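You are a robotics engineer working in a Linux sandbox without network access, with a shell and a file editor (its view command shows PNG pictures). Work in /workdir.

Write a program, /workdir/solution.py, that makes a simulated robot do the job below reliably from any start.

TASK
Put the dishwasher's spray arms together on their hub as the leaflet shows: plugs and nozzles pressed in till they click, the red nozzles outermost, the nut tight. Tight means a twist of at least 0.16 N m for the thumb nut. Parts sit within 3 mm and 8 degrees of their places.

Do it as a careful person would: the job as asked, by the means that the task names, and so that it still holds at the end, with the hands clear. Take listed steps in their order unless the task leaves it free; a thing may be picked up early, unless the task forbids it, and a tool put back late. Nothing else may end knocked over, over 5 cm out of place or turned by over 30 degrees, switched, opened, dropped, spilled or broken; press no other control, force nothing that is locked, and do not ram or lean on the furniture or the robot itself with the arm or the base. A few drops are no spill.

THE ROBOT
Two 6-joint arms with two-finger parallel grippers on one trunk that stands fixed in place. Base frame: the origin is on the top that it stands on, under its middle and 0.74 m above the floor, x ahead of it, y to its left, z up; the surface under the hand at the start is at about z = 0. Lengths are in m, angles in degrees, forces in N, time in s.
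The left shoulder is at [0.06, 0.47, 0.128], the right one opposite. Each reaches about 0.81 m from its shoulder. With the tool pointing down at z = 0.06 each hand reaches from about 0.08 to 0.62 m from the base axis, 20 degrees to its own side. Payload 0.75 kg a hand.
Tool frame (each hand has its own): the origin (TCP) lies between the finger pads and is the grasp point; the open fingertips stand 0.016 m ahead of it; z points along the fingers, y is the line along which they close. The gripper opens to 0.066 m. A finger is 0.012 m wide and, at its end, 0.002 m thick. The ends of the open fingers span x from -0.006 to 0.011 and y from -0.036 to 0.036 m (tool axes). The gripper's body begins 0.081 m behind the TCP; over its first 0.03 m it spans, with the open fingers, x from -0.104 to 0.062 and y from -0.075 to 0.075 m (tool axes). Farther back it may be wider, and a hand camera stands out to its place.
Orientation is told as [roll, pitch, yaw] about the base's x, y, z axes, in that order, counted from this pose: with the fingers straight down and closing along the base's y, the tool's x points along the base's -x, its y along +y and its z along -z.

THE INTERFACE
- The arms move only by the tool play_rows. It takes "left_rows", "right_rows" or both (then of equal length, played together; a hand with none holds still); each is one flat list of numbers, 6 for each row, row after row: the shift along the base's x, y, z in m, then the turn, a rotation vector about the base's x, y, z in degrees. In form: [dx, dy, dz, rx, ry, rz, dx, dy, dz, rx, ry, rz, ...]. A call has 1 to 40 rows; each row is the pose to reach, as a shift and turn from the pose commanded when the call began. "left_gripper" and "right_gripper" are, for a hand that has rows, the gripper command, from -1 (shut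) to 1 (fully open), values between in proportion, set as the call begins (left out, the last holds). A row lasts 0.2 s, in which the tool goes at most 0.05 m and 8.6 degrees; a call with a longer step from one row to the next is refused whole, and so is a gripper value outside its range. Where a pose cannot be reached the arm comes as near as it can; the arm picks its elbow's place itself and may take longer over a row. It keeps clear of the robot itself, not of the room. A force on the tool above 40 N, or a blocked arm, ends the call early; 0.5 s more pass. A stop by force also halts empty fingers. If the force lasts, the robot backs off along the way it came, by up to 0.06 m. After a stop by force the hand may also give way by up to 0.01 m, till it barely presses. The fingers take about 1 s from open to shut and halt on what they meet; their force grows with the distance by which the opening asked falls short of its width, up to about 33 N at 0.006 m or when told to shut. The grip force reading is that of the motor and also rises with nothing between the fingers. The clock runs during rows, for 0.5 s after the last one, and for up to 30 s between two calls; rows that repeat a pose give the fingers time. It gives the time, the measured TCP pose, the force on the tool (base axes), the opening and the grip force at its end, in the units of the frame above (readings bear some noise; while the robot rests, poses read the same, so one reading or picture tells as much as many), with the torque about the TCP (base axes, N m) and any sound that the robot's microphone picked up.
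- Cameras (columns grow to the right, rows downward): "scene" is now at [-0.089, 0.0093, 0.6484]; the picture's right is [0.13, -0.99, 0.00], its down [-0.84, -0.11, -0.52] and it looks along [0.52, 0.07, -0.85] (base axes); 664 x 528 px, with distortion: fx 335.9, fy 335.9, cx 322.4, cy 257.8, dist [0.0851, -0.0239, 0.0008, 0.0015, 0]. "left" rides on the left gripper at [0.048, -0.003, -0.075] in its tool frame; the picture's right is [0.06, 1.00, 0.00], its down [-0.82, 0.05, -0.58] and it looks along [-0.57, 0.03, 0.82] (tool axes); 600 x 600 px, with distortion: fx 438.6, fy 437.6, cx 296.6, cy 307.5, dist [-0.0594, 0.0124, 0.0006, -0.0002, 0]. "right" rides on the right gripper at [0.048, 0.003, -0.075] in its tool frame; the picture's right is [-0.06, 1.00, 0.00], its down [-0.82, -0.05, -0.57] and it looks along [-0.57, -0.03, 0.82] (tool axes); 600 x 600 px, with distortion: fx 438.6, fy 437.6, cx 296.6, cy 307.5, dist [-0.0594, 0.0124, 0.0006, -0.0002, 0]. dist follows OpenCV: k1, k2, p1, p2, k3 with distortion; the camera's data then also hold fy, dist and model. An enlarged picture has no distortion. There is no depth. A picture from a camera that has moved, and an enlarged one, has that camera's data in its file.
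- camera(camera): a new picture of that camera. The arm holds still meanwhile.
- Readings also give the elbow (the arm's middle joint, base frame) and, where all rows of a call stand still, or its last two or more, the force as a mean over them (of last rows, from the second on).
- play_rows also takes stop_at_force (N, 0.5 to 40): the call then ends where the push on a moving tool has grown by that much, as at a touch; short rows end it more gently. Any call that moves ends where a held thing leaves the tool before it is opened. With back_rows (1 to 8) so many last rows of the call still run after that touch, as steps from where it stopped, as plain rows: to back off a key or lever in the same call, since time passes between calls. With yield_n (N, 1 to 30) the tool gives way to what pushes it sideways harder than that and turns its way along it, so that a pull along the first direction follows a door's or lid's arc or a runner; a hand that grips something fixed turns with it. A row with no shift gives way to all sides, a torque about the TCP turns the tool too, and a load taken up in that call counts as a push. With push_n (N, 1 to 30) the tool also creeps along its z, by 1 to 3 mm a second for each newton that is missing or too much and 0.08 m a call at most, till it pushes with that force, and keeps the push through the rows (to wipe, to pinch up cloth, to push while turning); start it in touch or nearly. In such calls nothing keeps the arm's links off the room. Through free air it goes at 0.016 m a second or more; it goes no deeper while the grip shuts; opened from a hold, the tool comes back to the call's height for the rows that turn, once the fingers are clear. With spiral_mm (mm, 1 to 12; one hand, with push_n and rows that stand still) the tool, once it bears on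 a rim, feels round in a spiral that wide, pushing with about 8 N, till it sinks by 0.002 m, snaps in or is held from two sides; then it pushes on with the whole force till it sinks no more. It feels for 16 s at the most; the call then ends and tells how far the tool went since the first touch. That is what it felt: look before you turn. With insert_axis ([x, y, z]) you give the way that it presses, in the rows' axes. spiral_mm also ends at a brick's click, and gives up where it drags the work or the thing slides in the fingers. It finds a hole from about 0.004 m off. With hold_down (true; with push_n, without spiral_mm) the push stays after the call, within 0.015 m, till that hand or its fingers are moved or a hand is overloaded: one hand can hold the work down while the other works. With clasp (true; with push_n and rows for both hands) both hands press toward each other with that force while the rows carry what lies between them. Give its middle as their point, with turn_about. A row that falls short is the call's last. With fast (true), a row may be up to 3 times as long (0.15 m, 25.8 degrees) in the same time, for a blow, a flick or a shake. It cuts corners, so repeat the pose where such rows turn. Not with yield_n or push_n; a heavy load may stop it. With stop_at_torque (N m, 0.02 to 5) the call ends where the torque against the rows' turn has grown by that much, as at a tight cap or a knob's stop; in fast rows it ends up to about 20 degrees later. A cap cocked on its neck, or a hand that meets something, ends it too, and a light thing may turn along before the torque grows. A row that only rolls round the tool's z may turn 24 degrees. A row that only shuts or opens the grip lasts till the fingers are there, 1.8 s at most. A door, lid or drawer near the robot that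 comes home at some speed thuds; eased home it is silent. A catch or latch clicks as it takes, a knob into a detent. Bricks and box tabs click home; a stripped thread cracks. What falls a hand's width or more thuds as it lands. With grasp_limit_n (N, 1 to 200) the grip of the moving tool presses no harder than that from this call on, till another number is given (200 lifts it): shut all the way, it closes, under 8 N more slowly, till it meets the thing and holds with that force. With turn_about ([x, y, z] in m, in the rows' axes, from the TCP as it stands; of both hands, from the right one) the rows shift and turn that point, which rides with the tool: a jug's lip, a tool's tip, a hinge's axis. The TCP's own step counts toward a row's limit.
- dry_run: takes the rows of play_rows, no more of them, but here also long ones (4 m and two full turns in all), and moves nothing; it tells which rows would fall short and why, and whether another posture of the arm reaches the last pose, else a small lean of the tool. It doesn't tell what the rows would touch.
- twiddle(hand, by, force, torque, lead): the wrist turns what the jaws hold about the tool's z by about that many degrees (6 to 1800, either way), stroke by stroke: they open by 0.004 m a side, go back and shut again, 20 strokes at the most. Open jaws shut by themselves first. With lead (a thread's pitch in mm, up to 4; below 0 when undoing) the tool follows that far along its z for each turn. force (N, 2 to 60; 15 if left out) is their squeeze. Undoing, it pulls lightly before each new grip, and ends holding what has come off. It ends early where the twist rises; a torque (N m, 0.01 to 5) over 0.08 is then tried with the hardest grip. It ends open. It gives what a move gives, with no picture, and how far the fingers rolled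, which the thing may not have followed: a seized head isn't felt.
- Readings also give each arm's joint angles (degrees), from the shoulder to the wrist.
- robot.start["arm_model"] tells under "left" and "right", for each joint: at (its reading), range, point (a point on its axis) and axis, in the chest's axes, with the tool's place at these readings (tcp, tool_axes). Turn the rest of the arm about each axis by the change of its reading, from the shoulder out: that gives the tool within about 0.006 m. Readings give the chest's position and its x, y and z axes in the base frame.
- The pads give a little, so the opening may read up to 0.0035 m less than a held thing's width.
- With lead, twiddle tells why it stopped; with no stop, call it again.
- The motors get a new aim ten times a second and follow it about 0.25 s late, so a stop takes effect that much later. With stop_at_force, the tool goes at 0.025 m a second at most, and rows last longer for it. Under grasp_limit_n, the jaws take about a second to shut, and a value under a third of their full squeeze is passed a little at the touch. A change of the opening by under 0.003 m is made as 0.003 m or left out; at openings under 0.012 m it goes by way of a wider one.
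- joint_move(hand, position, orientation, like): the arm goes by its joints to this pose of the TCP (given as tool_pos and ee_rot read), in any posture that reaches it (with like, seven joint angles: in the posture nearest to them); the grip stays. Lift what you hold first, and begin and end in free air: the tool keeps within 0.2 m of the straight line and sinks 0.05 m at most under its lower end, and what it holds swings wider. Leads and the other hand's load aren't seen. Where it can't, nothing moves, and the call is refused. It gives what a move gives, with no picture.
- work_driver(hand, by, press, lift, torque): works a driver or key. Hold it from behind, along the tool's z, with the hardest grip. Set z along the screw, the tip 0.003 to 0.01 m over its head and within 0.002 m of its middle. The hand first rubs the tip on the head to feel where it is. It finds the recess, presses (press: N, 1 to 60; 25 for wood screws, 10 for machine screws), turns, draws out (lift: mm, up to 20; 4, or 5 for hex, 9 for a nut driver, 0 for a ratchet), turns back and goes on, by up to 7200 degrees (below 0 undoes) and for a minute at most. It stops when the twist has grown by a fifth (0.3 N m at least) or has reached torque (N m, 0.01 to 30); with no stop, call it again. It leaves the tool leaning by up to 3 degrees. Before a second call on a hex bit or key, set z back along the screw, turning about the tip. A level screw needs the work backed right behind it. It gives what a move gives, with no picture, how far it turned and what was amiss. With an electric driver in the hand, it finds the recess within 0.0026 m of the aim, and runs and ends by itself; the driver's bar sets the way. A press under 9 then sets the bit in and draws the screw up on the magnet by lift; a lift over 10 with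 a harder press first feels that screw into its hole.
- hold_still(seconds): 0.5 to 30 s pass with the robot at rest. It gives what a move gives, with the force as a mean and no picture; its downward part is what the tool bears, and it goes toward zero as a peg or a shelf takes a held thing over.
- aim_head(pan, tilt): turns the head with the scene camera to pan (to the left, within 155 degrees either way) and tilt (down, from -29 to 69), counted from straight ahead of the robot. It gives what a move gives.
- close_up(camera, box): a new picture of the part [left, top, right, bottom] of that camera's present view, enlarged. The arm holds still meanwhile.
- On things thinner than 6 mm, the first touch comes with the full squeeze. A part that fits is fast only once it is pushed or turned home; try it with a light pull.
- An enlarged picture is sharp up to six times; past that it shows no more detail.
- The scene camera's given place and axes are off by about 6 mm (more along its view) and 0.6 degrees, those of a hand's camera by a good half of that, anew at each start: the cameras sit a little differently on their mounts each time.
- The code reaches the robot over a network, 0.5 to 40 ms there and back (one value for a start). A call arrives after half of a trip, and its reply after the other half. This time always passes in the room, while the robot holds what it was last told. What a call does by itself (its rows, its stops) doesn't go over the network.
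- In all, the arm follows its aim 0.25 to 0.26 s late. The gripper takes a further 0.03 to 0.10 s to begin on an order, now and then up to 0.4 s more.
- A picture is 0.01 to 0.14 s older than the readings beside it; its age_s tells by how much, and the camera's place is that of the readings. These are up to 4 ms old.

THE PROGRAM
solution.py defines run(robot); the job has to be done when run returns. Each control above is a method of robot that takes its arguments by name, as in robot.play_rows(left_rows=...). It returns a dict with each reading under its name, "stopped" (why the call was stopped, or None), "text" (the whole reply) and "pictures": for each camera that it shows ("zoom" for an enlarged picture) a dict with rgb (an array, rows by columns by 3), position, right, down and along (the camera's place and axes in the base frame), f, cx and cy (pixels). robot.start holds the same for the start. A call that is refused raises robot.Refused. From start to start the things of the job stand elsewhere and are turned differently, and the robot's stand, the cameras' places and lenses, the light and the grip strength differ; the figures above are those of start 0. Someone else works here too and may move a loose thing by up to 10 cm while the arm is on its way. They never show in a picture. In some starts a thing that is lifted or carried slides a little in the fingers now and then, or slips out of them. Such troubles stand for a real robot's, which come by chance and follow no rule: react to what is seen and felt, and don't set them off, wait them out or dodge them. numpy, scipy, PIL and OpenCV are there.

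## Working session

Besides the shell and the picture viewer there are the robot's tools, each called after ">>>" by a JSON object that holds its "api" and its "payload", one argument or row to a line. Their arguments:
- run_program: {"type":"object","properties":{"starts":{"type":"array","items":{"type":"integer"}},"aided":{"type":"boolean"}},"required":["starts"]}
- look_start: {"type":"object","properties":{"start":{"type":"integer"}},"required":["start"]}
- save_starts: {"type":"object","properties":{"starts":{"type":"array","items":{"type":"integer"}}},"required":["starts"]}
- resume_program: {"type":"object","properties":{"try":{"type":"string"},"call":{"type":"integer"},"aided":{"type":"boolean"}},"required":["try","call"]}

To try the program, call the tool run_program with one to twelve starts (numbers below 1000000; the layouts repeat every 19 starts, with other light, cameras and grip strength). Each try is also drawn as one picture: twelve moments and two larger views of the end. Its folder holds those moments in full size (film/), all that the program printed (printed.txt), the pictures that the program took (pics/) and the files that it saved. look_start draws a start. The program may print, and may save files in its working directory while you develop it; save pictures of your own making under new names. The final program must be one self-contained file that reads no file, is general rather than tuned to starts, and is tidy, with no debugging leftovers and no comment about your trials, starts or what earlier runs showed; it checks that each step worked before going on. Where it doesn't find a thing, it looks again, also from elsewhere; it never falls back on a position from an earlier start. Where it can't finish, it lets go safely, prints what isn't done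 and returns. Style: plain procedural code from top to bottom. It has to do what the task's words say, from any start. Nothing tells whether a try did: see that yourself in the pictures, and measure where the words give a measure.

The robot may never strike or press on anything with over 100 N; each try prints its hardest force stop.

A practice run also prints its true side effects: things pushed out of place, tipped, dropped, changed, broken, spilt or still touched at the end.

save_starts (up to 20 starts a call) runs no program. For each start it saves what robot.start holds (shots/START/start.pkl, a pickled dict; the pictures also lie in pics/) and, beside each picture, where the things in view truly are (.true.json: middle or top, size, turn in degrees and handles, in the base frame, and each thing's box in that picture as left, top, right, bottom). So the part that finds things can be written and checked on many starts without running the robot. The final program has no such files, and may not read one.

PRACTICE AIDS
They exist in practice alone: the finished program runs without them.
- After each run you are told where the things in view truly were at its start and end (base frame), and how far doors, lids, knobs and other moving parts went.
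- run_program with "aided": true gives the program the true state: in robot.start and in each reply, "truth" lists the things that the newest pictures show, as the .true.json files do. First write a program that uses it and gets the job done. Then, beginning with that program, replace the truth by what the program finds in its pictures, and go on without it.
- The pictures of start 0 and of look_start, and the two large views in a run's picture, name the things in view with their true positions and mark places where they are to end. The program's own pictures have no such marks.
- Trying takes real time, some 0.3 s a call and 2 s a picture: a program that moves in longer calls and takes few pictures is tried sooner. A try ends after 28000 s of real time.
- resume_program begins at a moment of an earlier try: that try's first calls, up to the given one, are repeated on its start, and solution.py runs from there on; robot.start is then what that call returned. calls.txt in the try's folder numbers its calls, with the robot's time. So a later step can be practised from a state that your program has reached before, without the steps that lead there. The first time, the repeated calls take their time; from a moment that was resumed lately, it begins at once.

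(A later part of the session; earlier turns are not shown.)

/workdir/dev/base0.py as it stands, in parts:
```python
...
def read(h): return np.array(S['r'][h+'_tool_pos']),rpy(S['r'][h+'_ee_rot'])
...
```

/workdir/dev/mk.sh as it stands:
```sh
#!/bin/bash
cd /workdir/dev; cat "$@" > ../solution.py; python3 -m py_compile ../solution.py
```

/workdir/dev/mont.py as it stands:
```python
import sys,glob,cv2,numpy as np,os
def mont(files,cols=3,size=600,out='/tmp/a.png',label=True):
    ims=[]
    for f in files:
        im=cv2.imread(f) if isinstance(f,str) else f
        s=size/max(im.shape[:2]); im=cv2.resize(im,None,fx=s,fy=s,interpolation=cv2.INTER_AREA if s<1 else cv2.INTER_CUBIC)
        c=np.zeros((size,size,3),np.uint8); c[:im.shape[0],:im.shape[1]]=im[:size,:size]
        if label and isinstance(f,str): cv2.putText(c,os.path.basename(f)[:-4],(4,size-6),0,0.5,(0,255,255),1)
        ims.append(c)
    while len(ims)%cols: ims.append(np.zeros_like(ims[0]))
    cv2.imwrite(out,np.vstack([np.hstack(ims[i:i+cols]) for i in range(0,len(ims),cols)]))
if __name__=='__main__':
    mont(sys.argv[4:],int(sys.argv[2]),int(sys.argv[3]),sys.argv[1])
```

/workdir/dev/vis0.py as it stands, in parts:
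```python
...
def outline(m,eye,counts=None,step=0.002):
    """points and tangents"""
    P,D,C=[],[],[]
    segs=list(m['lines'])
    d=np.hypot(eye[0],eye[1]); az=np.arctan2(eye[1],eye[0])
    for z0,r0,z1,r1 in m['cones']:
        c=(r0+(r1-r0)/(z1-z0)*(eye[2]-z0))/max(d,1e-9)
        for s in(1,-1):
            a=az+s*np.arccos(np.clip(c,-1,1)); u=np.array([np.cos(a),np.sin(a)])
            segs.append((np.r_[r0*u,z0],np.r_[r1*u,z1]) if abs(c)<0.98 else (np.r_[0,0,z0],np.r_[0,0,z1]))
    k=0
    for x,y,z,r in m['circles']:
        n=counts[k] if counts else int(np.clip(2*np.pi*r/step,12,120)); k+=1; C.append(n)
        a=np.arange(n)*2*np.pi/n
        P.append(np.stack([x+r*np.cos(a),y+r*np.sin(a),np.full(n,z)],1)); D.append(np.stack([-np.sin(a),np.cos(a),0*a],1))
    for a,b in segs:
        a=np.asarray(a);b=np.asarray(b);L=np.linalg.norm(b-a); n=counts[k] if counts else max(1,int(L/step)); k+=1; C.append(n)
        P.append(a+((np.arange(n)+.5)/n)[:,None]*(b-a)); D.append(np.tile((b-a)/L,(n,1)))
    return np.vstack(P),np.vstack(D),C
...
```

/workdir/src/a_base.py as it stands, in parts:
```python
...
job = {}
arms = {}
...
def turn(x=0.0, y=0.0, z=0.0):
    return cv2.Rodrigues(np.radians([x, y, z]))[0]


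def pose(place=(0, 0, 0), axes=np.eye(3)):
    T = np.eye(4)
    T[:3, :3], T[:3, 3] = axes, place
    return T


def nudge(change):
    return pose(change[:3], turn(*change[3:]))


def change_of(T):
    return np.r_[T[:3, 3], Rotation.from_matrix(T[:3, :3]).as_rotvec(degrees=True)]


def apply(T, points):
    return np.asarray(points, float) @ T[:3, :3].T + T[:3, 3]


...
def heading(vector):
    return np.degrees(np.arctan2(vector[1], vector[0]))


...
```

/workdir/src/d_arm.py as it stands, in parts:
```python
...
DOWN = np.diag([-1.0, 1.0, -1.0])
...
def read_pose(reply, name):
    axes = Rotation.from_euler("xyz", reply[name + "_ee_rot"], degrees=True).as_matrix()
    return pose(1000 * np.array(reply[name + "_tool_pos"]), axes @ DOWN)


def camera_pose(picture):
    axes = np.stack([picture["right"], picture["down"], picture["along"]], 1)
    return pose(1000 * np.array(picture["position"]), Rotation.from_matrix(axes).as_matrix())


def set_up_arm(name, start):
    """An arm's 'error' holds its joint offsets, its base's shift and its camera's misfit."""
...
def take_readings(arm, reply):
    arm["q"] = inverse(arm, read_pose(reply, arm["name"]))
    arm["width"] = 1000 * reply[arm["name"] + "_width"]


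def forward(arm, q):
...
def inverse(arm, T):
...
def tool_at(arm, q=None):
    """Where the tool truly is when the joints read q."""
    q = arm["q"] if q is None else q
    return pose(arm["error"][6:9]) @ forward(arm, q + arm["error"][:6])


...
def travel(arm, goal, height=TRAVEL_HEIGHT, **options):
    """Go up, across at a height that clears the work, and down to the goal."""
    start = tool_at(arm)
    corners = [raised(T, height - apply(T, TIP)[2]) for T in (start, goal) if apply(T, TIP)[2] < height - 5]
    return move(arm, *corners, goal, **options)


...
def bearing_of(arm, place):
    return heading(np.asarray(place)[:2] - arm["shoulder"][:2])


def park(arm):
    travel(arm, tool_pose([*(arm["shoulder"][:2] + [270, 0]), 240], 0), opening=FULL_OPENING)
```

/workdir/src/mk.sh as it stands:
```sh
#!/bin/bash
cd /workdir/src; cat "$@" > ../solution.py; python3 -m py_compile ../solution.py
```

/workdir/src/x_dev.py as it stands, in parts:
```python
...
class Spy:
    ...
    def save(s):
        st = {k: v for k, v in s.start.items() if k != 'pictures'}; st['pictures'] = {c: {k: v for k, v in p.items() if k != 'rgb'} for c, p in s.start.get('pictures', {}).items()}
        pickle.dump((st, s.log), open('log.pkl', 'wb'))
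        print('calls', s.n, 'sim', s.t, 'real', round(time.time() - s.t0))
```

View /tmp/a.png

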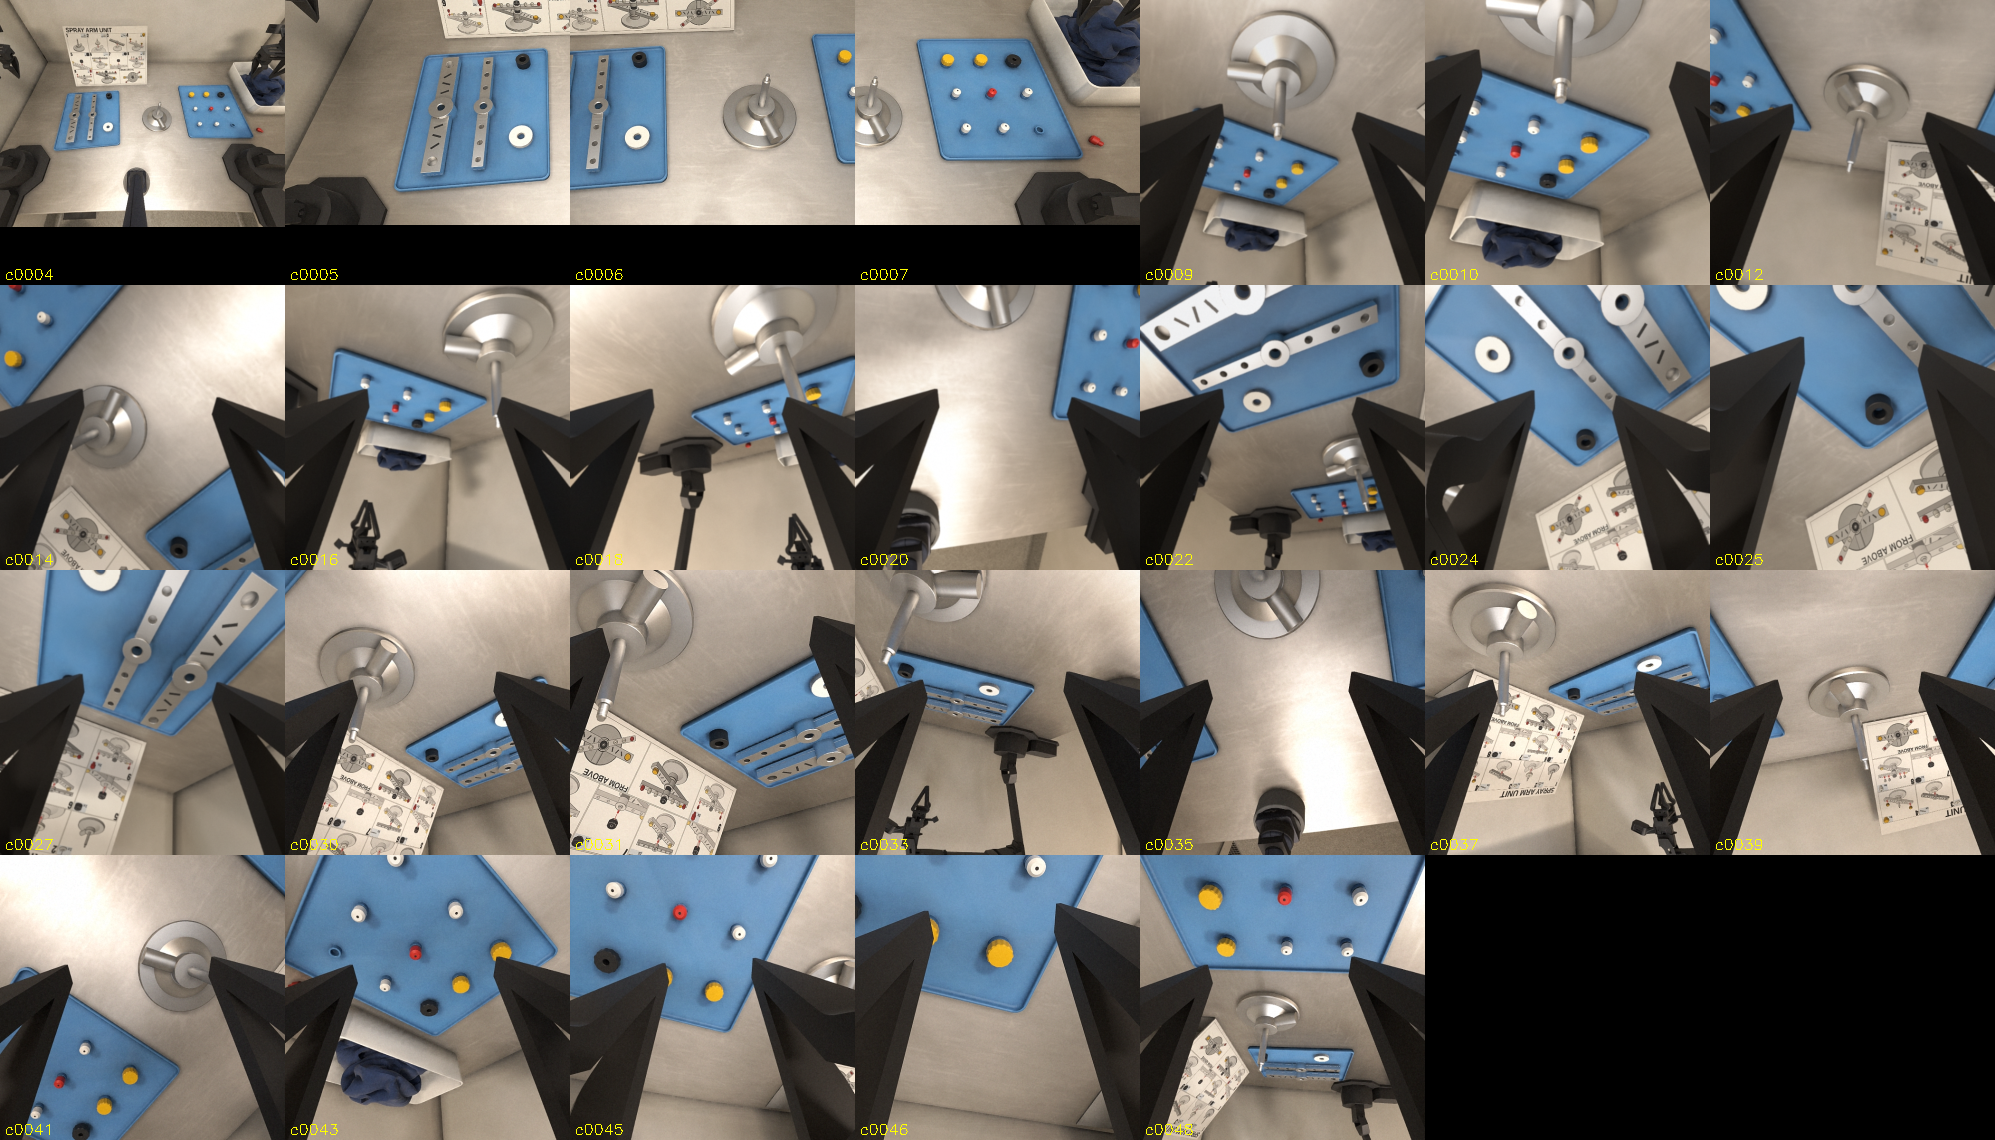

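```bash
cd /workdir/src; cat > lib.py <<'E'
import glob,pickle,sys,os
def use(*files):
    g=sys.modules['__main__'].__dict__
    for f in files: exec(compile(open('/workdir/src/'+f).read(),f,'exec'),g)
def load(run):
    d=glob.glob(f'/workdir/runs/{run}')[0]; st,L=pickle.load(open(d+'/log.pkl','rb'))
    for l in L: l['file']=f"{d}/c{l['n']:04d}.png"
    return st,L
def picture(l):
    import cv2
    p=dict(list(l['reply']['pictures'].values())[0]); p['rgb']=cv2.imread(l['file'])[:,:,::-1].copy(); return p
sys.path.append('/workdir/dev')
from mont import mont
E
cat > t1.py <<'E'
from lib import *
use('a_base.py','d_arm.py'); np.set_printoptions(precision=2,suppress=True,linewidth=180)
st,L=load('010_start0'); aim={}
for l in L:
    if l['state']: A=pickle.loads(l['state'])[0]
    if l['n'] in(34,19,15):
        n='right' if 'right_rows' in l['kw'] else 'left'; a=A[n]; rows=np.reshape(l['kw'][n+'_rows'],(-1,6)); T0=a['aim']
        print(l['n'],a['q'],l['reply']['t'],len(rows))
        for r in rows: print('   ',inverse(a,pose(T0[:3,3]+1000*r[:3],turn(*r[3:])@T0[:3,:3])))
        print(' got',inverse(a,read_pose(l['reply'],n)))
        p=L[l['n']]; print(' pic',inverse(a,camera_pose(p['reply']['pictures'][n])@inv(a['mount'])),p['reply']['pictures'][n]['age_s'])
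print(L[33]['reply']['text'])
E
python3 t1.py; sed -n 30,36p ../runs/010_start0/calls.txt
```

```text
15 [ 47.87   5.43  80.17  15.11  85.48 100.92] 19.6 17
    [47.75  3.55 82.54 15.04 83.53 96.55]
    [47.94  1.24 86.26 14.32 80.42 89.3 ]
    [48.15 -1.   89.85 13.6  77.36 82.12]
    [48.39 -3.18 93.32 12.88 74.36 75.  ]
    [48.64 -5.32 96.69 12.14 71.41 67.94]
    [48.92 -7.41 99.97 11.38 68.5  60.95]
    [ 49.22  -9.46 103.17  10.6   65.63  54.03]
    [ 49.55 -11.48 106.3    9.78  62.79  47.18]
    [ 49.9  -13.47 109.36   8.91  60.    40.41]
    [ 50.28 -15.42 112.36   7.99  57.24  33.71]
    [ 50.69 -17.35 115.3    7.    54.52  27.11]
    [ 51.12 -19.25 118.2    5.92  51.83  20.62]
    [ 51.59 -21.14 121.05   4.75  49.18  14.24]
    [ 52.09 -23.   123.85   3.46  46.58   8.  ]
    [ 52.62 -24.84 126.62   2.03  44.01   1.92]
    [ 52.9  -25.75 127.99   1.26  42.75  -1.06]
    [ 52.99 -26.02 128.4    1.02  42.37  -1.94]
 got [ 51.95 -25.79 127.48   3.14  43.59  -3.96]
 pic [ 51.88 -25.76 127.71   3.08  43.33  -3.96] 0.037
19 [  21.26   -7.26  114.93   32.46   65.44 -100.42] 26.4 14
    [ 21.74  -9.09 112.65  31.82  67.28 -99.01]
    [ 21.74  -9.69 110.7   31.3   69.44 -97.58]
    [ 21.74  -9.84 110.1   31.16  70.09 -97.17]
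    [ 24.55  -8.56 108.52  28.42  70.18 -96.37]
    [ 29.77  -7.79 105.31  22.87  70.72 -94.88]
    [ 34.97  -6.77 102.06  17.3   71.73 -93.59]
    [ 40.11  -5.51  98.76  11.78  73.19 -92.57]
    [ 45.19  -4.03  95.44   6.38  75.04 -91.9 ]
    [ 50.16  -2.35  92.08   1.13  77.25 -91.62]
    [ 55.01  -0.48  88.69  -3.96  79.75 -92.2 ]
    [ 59.73   1.56  85.28  -8.88  82.47 -92.77]
    [ 64.29   3.76  81.84 -13.66  85.37 -93.79]
    [ 66.51   4.92  80.12 -16.    86.86 -94.46]
    [ 67.17   5.27  79.6  -16.7   87.31 -94.68]
 got [ 66.64   6.27  77.83 -15.75  89.68 -95.43]
 pic [ 66.42   6.49  77.55 -15.77  89.62 -95.6 ] 0.051
34 [-50.12  27.22  61.87 -25.82  73.96  74.84] 47.6 10
    [-51.83  25.08  60.83 -22.59  73.12  76.69]
    [-54.29  24.72  59.65 -17.47  72.95  79.68]
    [-56.78  24.5   58.47 -12.3   72.94  82.8 ]
    [-59.31  24.41  57.32  -7.12  73.44  86.06]
    [-61.84  25.43  56.21  -1.94  73.7   89.49]
    [-64.37  25.56  55.16   3.22  74.05  93.1 ]
    [-66.87  25.78  54.19   8.34  74.46  96.88]
    [-69.34  26.09  53.31  13.42  74.9  100.85]
    [-70.55  26.26  52.92  15.94  75.12 102.9 ]
    [-70.91  26.32  52.81  16.7   75.19 103.52]
 got [-70.55  28.52  48.85  15.5   79.08 104.39]
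 pic [-70.42  27.87  50.    15.54  78.65 104.39] 0.024
t: 47.6
left_tool_pos: [0.3363, 0.4707, 0.2599]
left_ee_rot: [-1.3, -0.2, 0.0]
left_contact_force: [-1.6, -0.2, -1.1]
left_wrist_torque: [0.06, -0.07, 0.03]
left_width: 0.066
left_grip_force: 0.0
left_joint angles: [-1.1, -15.5, 0.0, 100.5, 1.3, 95.0, -1.0]
left_elbow: [0.0372, 0.4701, 0.4329]
right_tool_pos: [0.2981, 0.0468, 0.2527]
right_ee_rot: [-19.7, 20.5, 171.1]
right_contact_force: [-2.2, -6.4, -2.9]
right_wrist_torque: [0.03, 0.05, -0.01]
right_width: 0.066
right_grip_force: 0.0
right_joint angles: [70.6, 28.5, 0.0, 48.8, -15.6, 79.1, -104.4]
right_elbow: [0.1251, -0.2861, 0.3631]
right joints allow a turn about the tool's z of: [280.0, -70.0]
chest position: [0.0, -0.0, 0.128]
chest axes: [[1.0, 0.0, 0.0], [0.0, 1.0, 0.0], [0.0, 0.0, 1.0]]
head pan, tilt: [0.0, 56.1]
30 42.2 s camera
31 42.2 s close_up
32 45.0 s play_rows
33 45.0 s camera
34 47.6 s play_rows
35 47.6 s camera
36 51.6 s play_rows
```

```bash
cd /workdir/src; cat > x_e1.py <<'E'
def aimed(arm, target, distance, lean, side, roll, off):
    axes = turn(z=bearing_of(arm, target)) @ turn(x=side) @ turn(y=-lean) @ turn(z=roll) @ DOWN
    return pose(target - axes @ (arm['mount'][:3, 3] + distance * turn(y=-off)[:, 2]), axes)
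def run(robot):
    robot = job['robot'] = Spy(robot)
    try:
        for n in ('left', 'right'): arms[n] = set_up_arm(n, robot.start)
        for a in arms.values(): park(a)
        a = arms['right']; hub = np.array([319, 113, 40.])
        def say(t): print(t, 'lag', a['q'] - inverse(a, a['aim']), 'cart', (forward(a, a['q']) - a['aim'])[:3, 3], change_of(forward(a, a['q']) @ inv(a['aim']))[3:])
        for v in [(290, 15, 0, 0, 18), (280, 25, 20, 60, 12), (300, 25, -15, 105, 22), (270, 35, 0, 0, 10)]:
            travel(a, aimed(a, hub, *v)); say('moved')
            for k in range(3):
                take_readings(a, robot.hold_still(seconds=0.5)); say('   hold')
    finally:
        robot.save()
E
./mk.sh a_base.py d_arm.py x_dev.py x_e1.py
```

```text
(no output)
```

>>> {"api": "run_program", "payload": {
  "starts": [0]
}}

```text
start 0: the program ran to its end; ended at 32 s after 18 calls; force stops 0; side effects: none; picture: runs/011_start0/film.png
truly, at the start (base frame, m): spray arm hub middle [0.319, 0.113, 0.073], turned -174.0 degrees; bearing ring middle [0.259, 0.286, 0.01], turned -92.0 degrees; wide wash arm middle [0.335, 0.447, 0.019], turned -2.0 degrees; spacer bush middle [0.398, 0.28, 0.015], turned 166.0 degrees; narrow rinse arm middle [0.332, 0.362, 0.016], turned -2.0 degrees; flush plug middle [0.438, -0.138, 0.017], turned -84.0 degrees; flush plug middle [0.446, -0.218, 0.017], turned -84.0 degrees; white nozzle middle [0.254, -0.157, 0.018], turned -84.0 degrees; white nozzle middle [0.262, -0.237, 0.018], turned -84.0 degrees; white nozzle middle [0.36, -0.307, 0.018], turned -84.0 degrees; white nozzle middle [0.344, -0.148, 0.018], turned -84.0 degrees; red nozzle middle [0.261, -0.369, 0.014], turned -179.0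 degrees; red nozzle middle [0.352, -0.228, 0.018], turned -84.0 degrees; thumb nut middle [0.455, -0.297, 0.015], turned -84.0 degrees; nozzle tray middle [0.362, -0.231, 0.007], turned -84.0 degrees; spray arm tray middle [0.332, 0.372, 0.006], turned -92.0 degrees
truly, at the end (base frame, m): spray arm hub middle [0.319, 0.113, 0.073], turned -174.0 degrees; bearing ring middle [0.259, 0.286, 0.01], turned -92.0 degrees; wide wash arm middle [0.335, 0.447, 0.019], turned -2.0 degrees; spacer bush middle [0.398, 0.28, 0.015], turned 166.0 degrees; narrow rinse arm middle [0.332, 0.362, 0.016], turned -2.0 degrees; flush plug middle [0.438, -0.138, 0.017], turned -84.0 degrees; flush plug middle [0.446, -0.218, 0.017], turned -84.0 degrees; white nozzle middle [0.254, -0.157, 0.018], turned -84.0 degrees; white nozzle middle [0.262, -0.237, 0.018], turned -84.0 degrees; white nozzle middle [0.36, -0.307, 0.018], turned -84.0 degrees; white nozzle middle [0.344, -0.148, 0.018], turned -84.0 degrees; red nozzle middle [0.261, -0.369, 0.014], turned -179.0 degrees; red nozzle middle [0.352, -0.228, 0.018], turned -84.0 degrees; thumb nut middle [0.455, -0.297, 0.015], turned -84.0 degrees; spray arm tray middle [0.332, 0.372, 0.006], turned -92.0 degrees; nozzle tray middle [0.362, -0.231, 0.007], turned -84.0 degrees
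moved lag [ 0.57  0.18 -0.05 -1.1   0.21  0.39] cart [ 1.36 -0.91 -1.67] [0.08 1.03 0.02]
   hold lag [ 0.58  0.23 -0.14 -1.1   0.26  0.39] cart [ 1.46 -0.81 -1.57] [0.08 1.03 0.02]
   hold lag [ 0.57  0.26 -0.22 -1.1   0.3   0.39] cart [ 1.46 -0.71 -1.47] [0.08 1.03 0.02]
   hold lag [ 0.57  0.29 -0.26 -1.1   0.32  0.38] cart [ 1.46 -0.61 -1.47] [0.08 1.03 0.02]
moved lag [ 0.15  2.47 -2.09 -0.4   2.6  -0.4 ] cart [ -0.04   1.4  -12.43] [-1.9   2.24  0.64]
   hold lag [ 0.14  2.46 -2.09 -0.4   2.61 -0.41] cart [ -0.14   1.4  -12.33] [-1.9   2.24  0.64]
   hold lag [ 0.15  2.44 -2.1  -0.4   2.64 -0.42] cart [ -0.14   1.3  -12.13] [-1.9   2.24  0.64]
   hold lag [ 0.19  2.4  -2.02 -0.51  2.59 -0.35] cart [ -0.14   1.2  -12.03] [-1.81  2.3   0.65]
moved lag [ 0.47  1.9  -3.48 -1.18  3.61  0.88] cart [ 1.34 -1.09 -2.16] [-1.68  1.64 -0.45]
   hold lag [ 0.41  1.91 -3.5  -1.06  3.61  0.83] cart [ 1.14 -0.89 -2.06] [-1.69  1.54 -0.45]
   hold lag [ 0.4   1.94 -3.55 -1.06  3.63  0.83] cart [ 1.14 -0.79 -2.06] [-1.69  1.54 -0.45]
   hold lag [ 0.4   1.95 -3.58 -1.06  3.66  0.84] cart [ 1.14 -0.79 -1.96] [-1.69  1.54 -0.45]
moved lag [ 0.21  1.16 -0.2  -1.41  0.43  1.89] cart [ -0.99   1.64 -10.06] [-1.14  0.81  1.11]
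   hold lag [ 0.17  1.13 -0.16 -1.3   0.42  1.71] cart [ -1.09   1.54 -10.06] [-1.14  0.81  1.01]
   hold lag [ 0.18  1.11 -0.15 -1.3   0.43  1.71] cart [-1.09  1.44 -9.96] [-1.14  0.81  1.01]
   hold lag [ 0.18  1.09 -0.14 -1.31  0.44  1.72] cart [-1.09  1.34 -9.86] [-1.14  0.81  1.01]
calls 18 sim 31.6 real 20
```

```bash
cd /workdir/src; cat > t1.py <<'E'
from lib import *
use('a_base.py','d_arm.py'); np.set_printoptions(precision=2,suppress=True,linewidth=180)
for run in('010_start0','010_start8'):
  st,L=load(run); aim={}
  for n in('right',):
    print(n,change_of(inv(read_pose(st,n))@camera_pose(st['pictures'][n])))
    for l in L:
        if l['call']=='camera' and l['kw']['camera']==n:
            print('   ',change_of(inv(read_pose(L[l['n']-2]['reply'],n))@camera_pose(l['reply']['pictures'][n])))
print(l['reply'].keys(),L[-2]['reply']['pictures']['right']['position'].tolist(),L[-2]['reply']['pictures']['right']['right'].tolist()); print(L[-2]['reply']['text'])
E
python3 t1.py
```

```text
right [ 47.63   1.84 -74.12 -26.84 -28.53  90.17]
    [ 48.86   2.12 -74.39 -26.8  -28.46  90.21]
    [ 49.36   3.1  -74.48 -26.89 -28.38  90.19]
    [ 48.23   4.36 -74.37 -26.89 -28.41  90.17]
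    [ 49.17   2.36 -74.48 -26.82 -28.55  90.17]
    [ 48.03   1.8  -74.52 -26.82 -28.58  90.13]
    [ 46.8    2.03 -74.31 -26.84 -28.55  90.15]
    [ 47.47   1.63 -74.06 -26.91 -28.6   90.09]
    [ 48.18   1.66 -74.11 -26.79 -28.55  90.15]
    [ 49.35   3.29 -74.31 -26.86 -28.48  90.24]
right [ 47.57   1.6  -73.72 -27.   -28.63  90.21]
    [ 48.82   1.91 -74.   -26.84 -28.69  90.16]
    [ 49.79   2.92 -74.59 -26.8  -28.51  90.08]
    [ 48.64   4.15 -73.78 -26.76 -28.41  90.23]
    [ 49.16   1.69 -74.13 -26.91 -28.59  90.12]
    [ 47.87   1.67 -73.96 -26.96 -28.55  90.18]
    [ 46.48   2.6  -74.33 -26.99 -28.54  90.23]
    [ 46.86   2.12 -73.6  -27.04 -28.59  90.2 ]
    [ 48.02   1.34 -73.92 -26.89 -28.64  90.18]
    [ 49.52   2.68 -74.28 -26.81 -28.54  90.14]
dict_keys(['stopped', 'text', 't', 'left_tool_pos', 'left_ee_rot', 'left_contact_force', 'left_wrist_torque', 'left_width', 'left_grip_force', 'left_joint angles', 'left_elbow', 'right_tool_pos', 'right_ee_rot', 'right_contact_force', 'right_wrist_torque', 'right_width', 'right_grip_force', 'right_joint angles', 'right_elbow', "right joints allow a turn about the tool's z of", 'chest position', 'chest axes', 'head pan, tilt', 'truth']) [0.3165, -0.5037, 0.2773] [-0.9981, 0.0227, -0.058]
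taken
```

```bash
cd /workdir/src; cat > b_shapes.py <<'E'


# ---------------------------------------------------------------- what the parts look like

def make_shape(profile, rims=(), circles=(), faces=(), boxes=(), **facts):
    """A part that stands on its origin: a turned profile of (radius, height), more circles on
    its axis (rims) or elsewhere, flat outlines (faces) and solid boxes."""
    points, tangents = [], []
    for x, z, radius in [*[(0, z, radius) for radius, z in [*profile, *rims]], *circles]:
        angles = np.linspace(0, 2 * np.pi, int(np.clip(3 * radius, 12, 90)), endpoint=False)
        ring = np.c_[np.cos(angles), np.sin(angles), 0 * angles]
        points.append([x, 0, z] + radius * ring)
        tangents.append(np.cross([0, 0, 1], ring))
    for corners in faces:
        for a, b in zip(corners, np.roll(corners, 1, axis=0)):
            along, tangent = along_line(a, b)
            points.append(along)
            tangents.append(tangent)
    cones = [(*a, *b) for a, b in zip(profile, profile[1:]) if b[1] > a[1]]
    radius, height = np.max(profile, axis=0) if profile else (30, 0)
    return dict(points=np.vstack(points), tangents=np.vstack(tangents), cones=cones, boxes=boxes,
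                radius=radius, height=height, **facts)


def along_line(a, b):
    length = norm(b - a)
    count = int(np.clip(length / 1.5, 1, 60))
    parts = (np.arange(count)[:, None] + 0.5) / count
    return a + parts * (b - a), np.tile((b - a) / length, (count, 1))


def rectangle(length, width, x, z, angle=0):
    corners = np.array([[1, 1, 0], [-1, 1, 0], [-1, -1, 0], [1, -1, 0]]) * [length / 2, width / 2, 0]
    return apply(pose((x, 0, z), turn(z=angle)), corners)


def spray_arm(length, width, top, boss, holes, hole_radius, slots=(), **facts):
    return make_shape(
        [(boss[0], 0), boss], [(8.7, boss[1])],
        circles=[(side * x, top, hole_radius) for x in holes for side in (1, -1)],
        faces=[rectangle(length, width, 0, top)]
        + [rectangle(4, 18, side * x, top + 0.4, angle) for x, angle in slots for side in (1, -1)],
        boxes=[((-length / 2, -width / 2, 5), (length / 2, width / 2, top))],
        colour="steel", top=top, **facts)


def finger_corners(width, side):
    corners = np.array([[-25.6, 6.7, -50], [-1.4, -0.1, 16.6], [8.6, -0.1, 16.4],
                        [8.6, 1.75, 16.4], [21.7, 31.2, -50]])
    return (corners + [0, width / 2, 0]) * [1, side, 1]


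def finger_shape(width):
    edges = [along_line(c[k], c[k + 1]) for c in (finger_corners(width, 1), finger_corners(width, -1))
             for k in (0, 1, 3)]
    return dict(points=np.vstack([e[0] for e in edges]), tangents=np.vstack([e[1] for e in edges]),
                cones=[], boxes=[], radius=30, grip=0)


NOZZLE = [(3.7, 0), (5.2, 1.5), (5.2, 10), (8.5, 10), (8.5, 21.5), (5.5, 25)]
SHAPES = {
    "hub": make_shape([(75, 0), (75, 8), (50, 8), (26, 30), (25, 30), (25, 48), (7, 48), (7, 128),
                       (4.6, 130.5), (4, 130.5), (4, 143.8), (3, 145)], colour="steel", grip=0),
    "ring": make_shape([(24, 0), (24, 9)], [(8.6, 9), (8.6, 0)], colour="white", grip=4.5),
    "wide arm": spray_arm(280, 35.7, 21, (24.6, 27), [118], 9.35, [(42, 20), (64, -20), (86, 35)], grip=13),
    "spacer": make_shape([(16, 0), (16, 20)], [(8.7, 20), (8.7, 0)], colour="black", grip=10),
    "narrow arm": spray_arm(270, 21.9, 18.75, (19.66, 21.75), [48, 84, 120], 5.35, grip=11),
    "plug": make_shape([(7.7, 0), (9.2, 1.5), (9.2, 12), (13.5, 12), (13.5, 22), (12.6, 24)], colour="yellow", grip=17),
    "nut": make_shape([(11, 0), (11, 4), (16.4, 4), (16.4, 19)], [(4.6, 19), (4.6, 0)], colour="black", grip=10),
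    "white nozzle": make_shape(NOZZLE, [(1.6, 25)], colour="white", grip=15),
    "red nozzle": make_shape(NOZZLE, [(1.6, 25)], colour="red", grip=15),
}
E
cat > c_see.py <<'E'


# ---------------------------------------------------------------- finding shapes in pictures

def make_view(picture, T, arm=None):
    """An undistorted picture with its camera's pose and a mask of what the fingers leave free."""
    rgb = np.ascontiguousarray(picture["rgb"])
    f = np.array([picture["f"], picture.get("fy", picture["f"])])
    centre = np.array([picture["cx"], picture["cy"]])
    if picture.get("dist") is not None:
        lens = np.array([[f[0], 0, centre[0]], [0, f[1], centre[1]], [0, 0, 1]])
        maps = cv2.initUndistortRectifyMap(lens, np.array(picture["dist"]), None, lens, rgb.shape[1::-1], cv2.CV_32FC1)
        rgb = cv2.remap(rgb, *maps, cv2.INTER_CUBIC, borderMode=cv2.BORDER_REPLICATE)
    free = np.zeros(rgb.shape[:2], np.uint8)
    free[4:-4, 4:-4] = 1
    view = dict(rgb=rgb, f=f, centre=centre, T=T, free=free, maps={},
                soft=cv2.GaussianBlur(16 * np.sqrt(rgb.astype(np.float32) + 8), (0, 0), 0.8))
    for side in (1, -1) if arm else ():
        corners = project(view, apply(tool_at(arm), finger_corners(arm["width"], side)))
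        hull = cv2.convexHull(corners.astype(np.int32))
        cv2.fillConvexPoly(free, hull, 0)
        cv2.polylines(free, [hull], True, 0, int(f[0] / 70))
    return view


def project(view, points):
    local = (points - view["T"][:3, 3]) @ view["T"][:3, :3]
    return local[..., :2] / np.maximum(local[..., 2:], 1) * view["f"] + view["centre"]


def sample(image, pixels):
    """An image's values at these pixels; those outside take the nearest border's."""
    at = np.clip(pixels + 0.5, 0, np.array(image.shape[1::-1]) - 1).astype(int)
    return image[at[..., 1], at[..., 0]]


def hidden_by(shape, points, eye, margin):
    """Which points the shape hides from the eye, all in the shape's own frame."""
    ray = eye - points
    ray[np.abs(ray) < 1e-6] = 1e-6
    hidden = np.zeros(len(points), bool)
    for r0, z0, r1, z1 in shape["cones"]:
        ends = (np.array([[z0 - margin], [z1 + margin]]) - points[:, 2]) / ray[:, 2]
        first, last = np.maximum(ends.min(0), 0), np.minimum(ends.max(0), 1)
        slope = (r1 - r0) / (z1 - z0)
        radius = r0 + margin * np.hypot(1, slope) + slope * (points[:, 2] - z0)
        a = (ray[:, :2] ** 2).sum(1) - (slope * ray[:, 2]) ** 2
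        b = (points[:, :2] * ray[:, :2]).sum(1) - radius * slope * ray[:, 2]
        c = (points[:, :2] ** 2).sum(1) - radius ** 2
        t = np.array([first, last, np.clip(-b / np.maximum(a, 1e-9), first, last)])
        hidden |= (first < last) & ((a * t * t + 2 * b * t + c).min(0) < 0)
    for low, high in shape["boxes"]:
        ends = (np.array([[low], [high]]) + [[[-margin]], [[margin]]] - points) / ray
        hidden |= np.maximum(ends.min(0).max(1), 0) < np.minimum(ends.max(0).min(1), 1)
    return hidden


def outline(view, shape, T, blockers=()):
    """The shape's visible edge points, with their pixels and the edges' normals in the picture."""
    eye = apply(inv(T), view["T"][:3, 3])
    edges = [(shape["points"], shape["tangents"])]
    for r0, z0, r1, z1 in shape["cones"]:
        cosine = (r0 + (r1 - r0) / (z1 - z0) * (eye[2] - z0)) / max(norm(eye[:2]), 1e-6)
        for side in (1, -1) if abs(cosine) < 0.98 else ():
            out = turn(z=heading(eye) + side * np.degrees(np.arccos(cosine)))[:, 0]
            edges.append(along_line(r0 * out + [0, 0, z0], r1 * out + [0, 0, z1]))
    points, tangents = map(np.vstack, zip(*edges))
    seen = ~hidden_by(shape, points, eye, -0.15)
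    for other, place in blockers:
        seen &= ~hidden_by(other, apply(inv(place) @ T, points), apply(inv(place), view["T"][:3, 3]), 0.7)
    points, tangents = points[seen], tangents[seen]
    pixels = project(view, apply(T, points))
    along = project(view, apply(T, points + 0.1 * tangents)) - pixels
    normals = along[:, ::-1] * [1, -1] / np.maximum(norm(along, axis=1, keepdims=True), 1e-9)
    return points, pixels, normals


def edges_across(view, pixels, normals, reach):
    """Offsets and strengths of the picture's edges on a line across each outline point."""
    steps = np.arange(-reach - 2, reach + 3, dtype=np.float32)
    lines = pixels[:, None] + steps[:, None] * normals[:, None]
    sideways = (normals[:, ::-1] * [1, -1])[:, None]
    profile = sum(cv2.remap(view["soft"], (lines + k * sideways).astype(np.float32), None, cv2.INTER_LINEAR,
                            borderMode=cv2.BORDER_REPLICATE) for k in (-1.5, 0, 1.5)) / 3
    slope = norm(profile[:, 2:] - profile[:, :-2], axis=2) / 2
    before, here, after = slope[:, :-2], slope[:, 1:-1], slope[:, 2:]
    offsets = steps[2:-2] + np.clip((before - after) / np.minimum(2 * (before - 2 * here + after), -1e-6), -0.5, 0.5)
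    peaks = (here >= before) & (here > after) & (here > 2)
    return offsets, np.where(peaks, np.minimum(here / 25, 1) ** 0.7, 0)


def fit(view, shape, guess, spread, blockers=(), reaches=(8, 5, 3, 2)):
    """Pull a guessed pose onto the picture's edges. spread tells how far off it may be, along and
    about its own axes. Gives the pose, the share of its edges that were found, and their weight."""
    pivot = pose((0, 0, shape["grip"]))
    T, trust = guess, 1 / np.square(spread)
    for reach in reaches:
        points, pixels, normals = outline(view, shape, T, blockers)
        free = sample(view["free"], pixels) > 0
        if free.sum() < 12:
            return dict(T=guess, share=0.0, count=0)
        points, pixels, normals = points[free], pixels[free], normals[free]
        offsets, strengths = edges_across(view, pixels, normals, reach)
        local = inv(view["T"]) @ T
        depth = apply(local, points)[:, 2:]
        pull = np.c_[normals * view["f"], -(normals * (pixels - view["centre"])).sum(1)] / depth @ local[:3, :3]
        J = np.c_[pull, np.radians(np.cross(points - pivot[:3, 3], pull))]
        back = change_of(inv(T @ pivot) @ guess @ pivot)
        step, rows = np.zeros(6), np.arange(len(J))
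        for width in np.maximum(reach / 2 * 0.85 ** np.arange(6), 0.7):
            votes = strengths * np.exp(-0.5 * ((offsets - (J @ step)[:, None]) / width) ** 2)
            best = votes.argmax(1)
            weighted = J.T * votes[rows, best] / width ** 2
            step = np.linalg.solve(weighted @ J + np.diag(trust), weighted @ offsets[rows, best] + trust * back)
        T = T @ pivot @ nudge(step) @ inv(pivot)
    found = (strengths[rows, best] > 0) & (np.abs(offsets[rows, best] - J @ step) < 1.2)
    return dict(T=T, share=found.mean(), count=found.sum(), weight=weighted @ J)


def edge_maps(view, shrink):
    """For eight directions, how much each pixel looks like an edge that faces that way."""
    if shrink not in view["maps"]:
        small = cv2.resize(view["soft"], None, fx=1 / shrink, fy=1 / shrink, interpolation=cv2.INTER_AREA)
        gx, gy = (cv2.Sobel(small, cv2.CV_32F, k, 1 - k) / 8 for k in (1, 0))
        xx, xy, yy = (cv2.transform(g, np.ones((1, 3))) for g in (gx * gx, gx * gy, gy * gy))
        free = cv2.resize(view["free"], small.shape[1::-1], interpolation=cv2.INTER_NEAREST)
        strength = free * (xx + yy) / (xx + yy + 25)
        size = np.hypot(xx - yy, 2 * xy) + 1e-6
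        maps = []
        for angle in np.arange(8, dtype=np.float32) * np.pi / 4:
            facing = 0.5 + ((xx - yy) * np.cos(angle) + 2 * xy * np.sin(angle)) / (2 * size)
            maps.append(cv2.GaussianBlur(strength * (facing * facing * facing - 0.3), (0, 0), 0.8))
        view["maps"][shrink] = np.pad(np.array(maps), ((0, 0), (1, 1), (1, 1)))
    return view["maps"][shrink]


def colour_mask(view, colour):
    if colour not in view["maps"]:
        r, g, b = cv2.split(cv2.blur(view["rgb"], (3, 3)).astype(np.float32) + 4)
        blue = (b > 1.3 * r) & (g > 1.1 * r)
        bright = np.maximum(r, b)
        yellow = (g > 1.5 * b) & (g > 0.55 * r)
        red = (r > 1.7 * g) & (r > 1.7 * b) & ~yellow
        plain = ~(yellow | red | (b > 1.45 * r))
        view["maps"].update(blue=blue, yellow=yellow, red=red, black=(bright < 95) & ~red & (b - r < 38),
                            white=plain & (bright > 110), steel=plain)
    return view["maps"][colour]


def colour_share(view, shape, T, shifts):
    """How much of the shape's body has its colour, for each of these shifts of its pose."""
    angles = np.arange(8) * np.pi / 4
    body = np.c_[np.cos(angles), np.sin(angles), 0 * angles] * 0.65 * shape["radius"] + [0, 0, shape["grip"]]
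    return sample(colour_mask(view, shape["colour"]), project(view, apply(T, body) + shifts[:, None])).mean(1)


def edge_scores(view, shape, T, shifts, step, blockers=()):
    """How well the shape's edges meet the picture's, for each of these shifts of its pose."""
    middle = pose(shifts.mean(0)) @ T
    points, _, normals = outline(view, shape, middle, blockers)
    if len(points) < 12:
        return np.zeros(len(shifts))
    every = slice(None, None, len(points) // 150 + 1)
    shrink = max(1, round(step * view["f"][0] / norm((middle - view["T"])[:3, 3]) / 1.5))
    maps = edge_maps(view, shrink)
    pixels = (project(view, apply(T, points[every]) + shifts[:, None]) + 0.5) / shrink + 1
    at = np.clip(pixels, 0, np.array(maps.shape[:0:-1]) - 1).astype(int)
    facing = np.round(heading(normals[every].T) / 22.5).astype(int) % 8
    return maps[facing, at[..., 1], at[..., 0]].mean(1)


def grid(low, high, step):
    x, y = np.meshgrid(*[np.arange(a, b + step, step) for a, b in zip(low, high)])
    return np.c_[x.ravel(), y.ravel(), np.zeros(x.size)]


def search(view, shape, rests, low, high, count=1, blockers=()):
    """The likeliest poses, well apart, of a shape that lies in one of these ways within a box."""
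    step = float(np.clip(shape["radius"] / 12, 1.5, 3))
    tile = 0.25 * view["T"][2, 3]
    everywhere = grid(low, high, step)
    hits = []
    for number, T in enumerate(rests):
        if number == 0 or abs(T[2, 2] - rests[number - 1][2, 2]) > 0.1:
            shifts = everywhere[sample(view["free"], project(view, everywhere + T[:3, 3])) > 0]
            shifts = shifts[colour_share(view, shape, T, shifts) > 0.45]
            tiles = ((shifts[:, :2] - low) // tile) @ [1, 1000]
        for key in np.unique(tiles):
            some = shifts[tiles == key]
            scores = edge_scores(view, shape, T, some, step, blockers)
            hits += [(scores[k], some[k], T) for k in peaks(scores, some, shape["radius"], count)]
    scores, places = np.array([hit[0] for hit in hits]), np.array([hit[1] for hit in hits])
    return [(hits[k][0], pose(hits[k][1]) @ hits[k][2]) for k in peaks(scores, places, shape["radius"], count)]


def peaks(scores, places, apart, count):
    scores, best = scores.copy(), []
    while len(best) < count and len(scores) and scores.max() > 0.02:
        best.append(scores.argmax())
        scores[norm(places - places[best[-1]], axis=1) < apart] = 0
    return best
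E
cat >> lib.py <<'E'
def overlay(view,items,scale=1,crop=None):
    import cv2,numpy as np
    g=sys.modules['__main__'].__dict__
    im=cv2.resize(view['rgb'][:,:,::-1],None,fx=scale,fy=scale,interpolation=cv2.INTER_CUBIC); allu=[]
    for it in items:
        P,U,N=g['outline'](view,*it); ok=g['sample'](view['free'],U)>0
        if not ok.any(): continue
        o,s=g['edges_across'](view,U[ok],N[ok],2); good=((s>0)&(abs(o)<1.2)).any(1); allu.append(U[ok])
        for u,k in zip(U[ok],good): cv2.circle(im,tuple(int(v) for v in np.round(((u+.5)*scale-.5)*16)),16,(0,255,0) if k else (255,0,255),-1,cv2.LINE_AA,4)
    if crop and allu:
        u=np.vstack(allu)*scale; c=(u.min(0)+u.max(0))/2; h=(u.max(0)-u.min(0)).max()/2*crop
        im=im[int(max(0,c[1]-h)):int(c[1]+h),int(max(0,c[0]-h)):int(c[0]+h)]
    return im
NAME={'spray arm hub':'hub','bearing ring':'ring','wide wash arm':'wide arm','spacer bush':'spacer','narrow rinse arm':'narrow arm','flush plug':'plug','white nozzle':'white nozzle','red nozzle':'red nozzle','thumb nut':'nut'}
E
cat > t2.py <<'E'
from lib import *
import time
use('a_base.py','b_shapes.py','c_see.py','d_arm.py'); np.set_printoptions(precision=2,suppress=True,linewidth=180)
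ims=[]
for run in('010_start0','010_start8','010_start12','010_start14'):
  st,L=load(run)
  for l,box,kinds in((L[4],((110,60),(560,580)),('ring','spacer','wide arm','narrow arm')),(L[5],((150,-220),(540,220)),('hub',)),(L[6],((110,-620),(560,-80)),('plug','nut','white nozzle','red nozzle'))):
    p=picture(l); v=make_view(p,camera_pose(p)); items=[]
    for k in kinds:
        t0=time.time(); sh=SHAPES[k]
        if 'arm' in k: sh=make_shape([(sh['radius'],0),(sh['radius'],sh['height'])],[(8.7,sh['height'])],colour='steel',grip=sh['height'])
        rests=[pose((0,0,4 if k!='hub' else 0))]
        if k=='red nozzle': rests+=[pose((0,0,12),turn(z=a)@turn(y=90))@pose((0,0,-15)) for a in range(0,360,15)]
        r=search(v,sh,rests,*map(np.array,box),count={'white nozzle':6,'plug':3,'red nozzle':3}.get(k,3)); t1=time.time()-t0
        tr=[np.array(t['centre'])*1000 for t in L[3]['reply']['truth'] if NAME.get(t['name'])==k]
        out=[]
        for s,T in r:
            f=fit(v,sh,T,[3,3,3,.5,.5,3],reaches=(3,2,2)); c=apply(f['T'],[0,0,sh['height']/2]); d=min(tr,key=lambda t:norm(t-c))-c
            out.append(f"{s:.2f}/{f['share']:.2f}/"+(str(d.round(0)) if norm(d)<25 else 'X'))
            if norm(d)<25: items.append((sh,f['T']))
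        print(run,k,round(t1,2),out)
    ims.append(overlay(v,items,1))
mont(ims[:6],3,664)
E
python3 t2.py
```

```text
010_start0 ring 0.39 ['0.56/0.82/[ 7. -5.  6.]', '0.28/0.67/X', '0.16/0.52/X']
010_start0 spacer 0.07 ['0.49/0.89/[ 5. -8.  8.]', '0.15/0.36/[22.  3.  2.]', '0.11/0.37/X']
010_start0 wide arm 0.21 ['0.33/0.48/X', '0.28/0.68/[10. -4.  2.]', '0.19/0.59/X']
010_start0 narrow arm 0.51 ['0.30/0.73/[11. -2. -0.]', '0.23/0.43/X', '0.22/0.29/X']
010_start0 hub 0.14 ['0.26/0.72/[ 7. -5. -0.]', '0.07/0.19/X', '0.07/0.18/X']
010_start0 plug 0.07 ['0.52/0.83/[10. -7.  1.]', '0.52/0.83/[10. -9.  1.]', '0.23/0.53/[ 20. -10.  -1.]']
010_start0 nut 0.16 ['0.46/0.79/[10. -9.  2.]', '0.14/0.40/X', '0.13/0.51/X']
010_start0 white nozzle 0.3 ['0.42/0.85/[ 6. -6.  3.]', '0.42/0.88/[ 8. -6.  3.]', '0.39/0.87/[ 7. -6.  3.]', '0.38/0.87/[ 7. -8.  3.]', '0.20/0.61/[ 15. -13.   1.]', '0.18/0.55/[ 12. -11.   2.]']
010_start0 red nozzle 0.17 ['0.41/0.84/[ 7. -7.  4.]', '0.33/0.80/[ 5. -7.  4.]', '0.28/0.64/[ 15. -12.   2.]']
010_start8 ring 0.34 ['0.56/0.83/[ 7.  0. -1.]', '0.30/0.62/X', '0.18/0.49/X']
010_start8 spacer 0.07 ['0.52/0.94/[ 2. -2.  4.]', '0.12/0.44/[-12.  -6.   2.]', '0.10/0.28/X']
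010_start8 wide arm 0.21 ['0.41/0.60/X', '0.32/0.75/[ 6. -2. -2.]', '0.23/0.45/X']
010_start8 narrow arm 0.53 ['0.32/0.76/[ 6. -1. -0.]', '0.23/0.41/X', '0.22/0.37/X']
010_start8 hub 0.15 ['0.28/0.72/[ 13.  -0. -10.]', '0.10/0.32/X', '0.08/0.18/X']
010_start8 plug 0.07 ['0.46/0.74/[ 6.  2. -2.]', '0.46/0.74/[ 6.  2. -2.]', '0.25/0.59/[13. -2. -1.]']
010_start8 nut 0.08 ['0.45/0.79/[4. 3. 1.]', '0.11/0.28/X', '0.10/0.31/X']
010_start8 white nozzle 0.36 ['0.40/0.85/[4. 4. 0.]', '0.40/0.85/[3. 4. 2.]', '0.38/0.85/[4. 4. 1.]', '0.35/0.87/[3. 5. 1.]', '0.29/0.66/X', '0.20/0.59/[10. -1.  1.]']
010_start8 red nozzle 0.18 ['0.40/0.82/[3. 5. 2.]', '0.29/0.86/[2. 6. 2.]', '0.25/0.57/[-5. 11.  6.]']
010_start12 ring 0.34 ['0.57/0.84/[1. 8. 6.]', '0.28/0.66/X', '0.18/0.40/X']
010_start12 spacer 0.08 ['0.51/0.90/[-0.  8.  7.]', '0.14/0.39/X', '0.11/0.40/X']
010_start12 wide arm 0.22 ['0.39/0.46/X', '0.31/0.80/[ 3. 11.  2.]', '0.19/0.41/X']
010_start12 narrow arm 0.52 ['0.32/0.70/[ 3. 11.  1.]', '0.29/0.51/X', '0.22/0.36/X']
010_start12 hub 0.15 ['0.27/0.76/[12.  9. -7.]', '0.09/0.31/X', '0.08/0.25/X']
010_start12 plug 0.08 ['0.51/0.82/[5. 8. 1.]', '0.50/0.78/[5. 8. 1.]', '0.21/0.59/[14.  3. -1.]']
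010_start12 nut 0.13 ['0.47/0.81/[6. 7. 1.]', '0.14/0.37/X', '0.11/0.36/X']
010_start12 white nozzle 0.34 ['0.46/0.89/[3. 9. 3.]', '0.43/0.86/[3. 9. 2.]', '0.41/0.84/[3. 9. 3.]', '0.39/0.86/[3. 9. 2.]', '0.18/0.59/[10.  5.  1.]', '0.17/0.59/[11.  2.  0.]']
010_start12 red nozzle 0.19 ['0.42/0.91/[3. 9. 3.]', '0.31/0.62/[11.  4.  1.]', '0.29/0.72/[2. 9. 3.]']
010_start14 ring 0.36 ['0.56/0.84/[ -5. -10.   5.]', '0.28/0.60/X', '0.19/0.71/X']
010_start14 spacer 0.09 ['0.51/0.89/[ -5. -13.   3.]', '0.13/0.44/[-18. -17.   1.]', '0.09/0.38/X']
010_start14 wide arm 0.23 ['0.42/0.55/X', '0.30/0.80/[ -2. -11.  -1.]', '0.16/0.40/X']
010_start14 narrow arm 0.56 ['0.34/0.78/[ -3. -11.   1.]', '0.26/0.55/X', '0.23/0.38/X']
010_start14 hub 0.15 ['0.26/0.79/[ -3. -10.  -3.]', '0.07/0.15/X', '0.06/0.14/X']
010_start14 plug 0.08 ['0.45/0.77/[ -5. -12.  -0.]', '0.43/0.74/[ -5. -12.   0.]', '0.19/0.56/[  3. -18.  -0.]']
010_start14 nut 0.09 ['0.44/0.79/[ -5. -13.   1.]', '0.13/0.40/X', '0.12/0.27/X']
010_start14 white nozzle 0.35 ['0.42/0.88/[-7. -9.  2.]', '0.40/0.90/[-7. -8.  3.]', '0.39/0.91/[-7. -9.  3.]', '0.38/0.93/[-8. -9.  3.]', '0.21/0.59/[  1. -15.   1.]', '0.19/0.54/[ -1. -16.   1.]']
010_start14 red nozzle 0.19 ['0.40/0.87/[ -7. -10.   2.]', '0.29/0.89/[ -6. -13.  -2.]', '0.24/0.61/[ -5. -23.  -8.]']
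```

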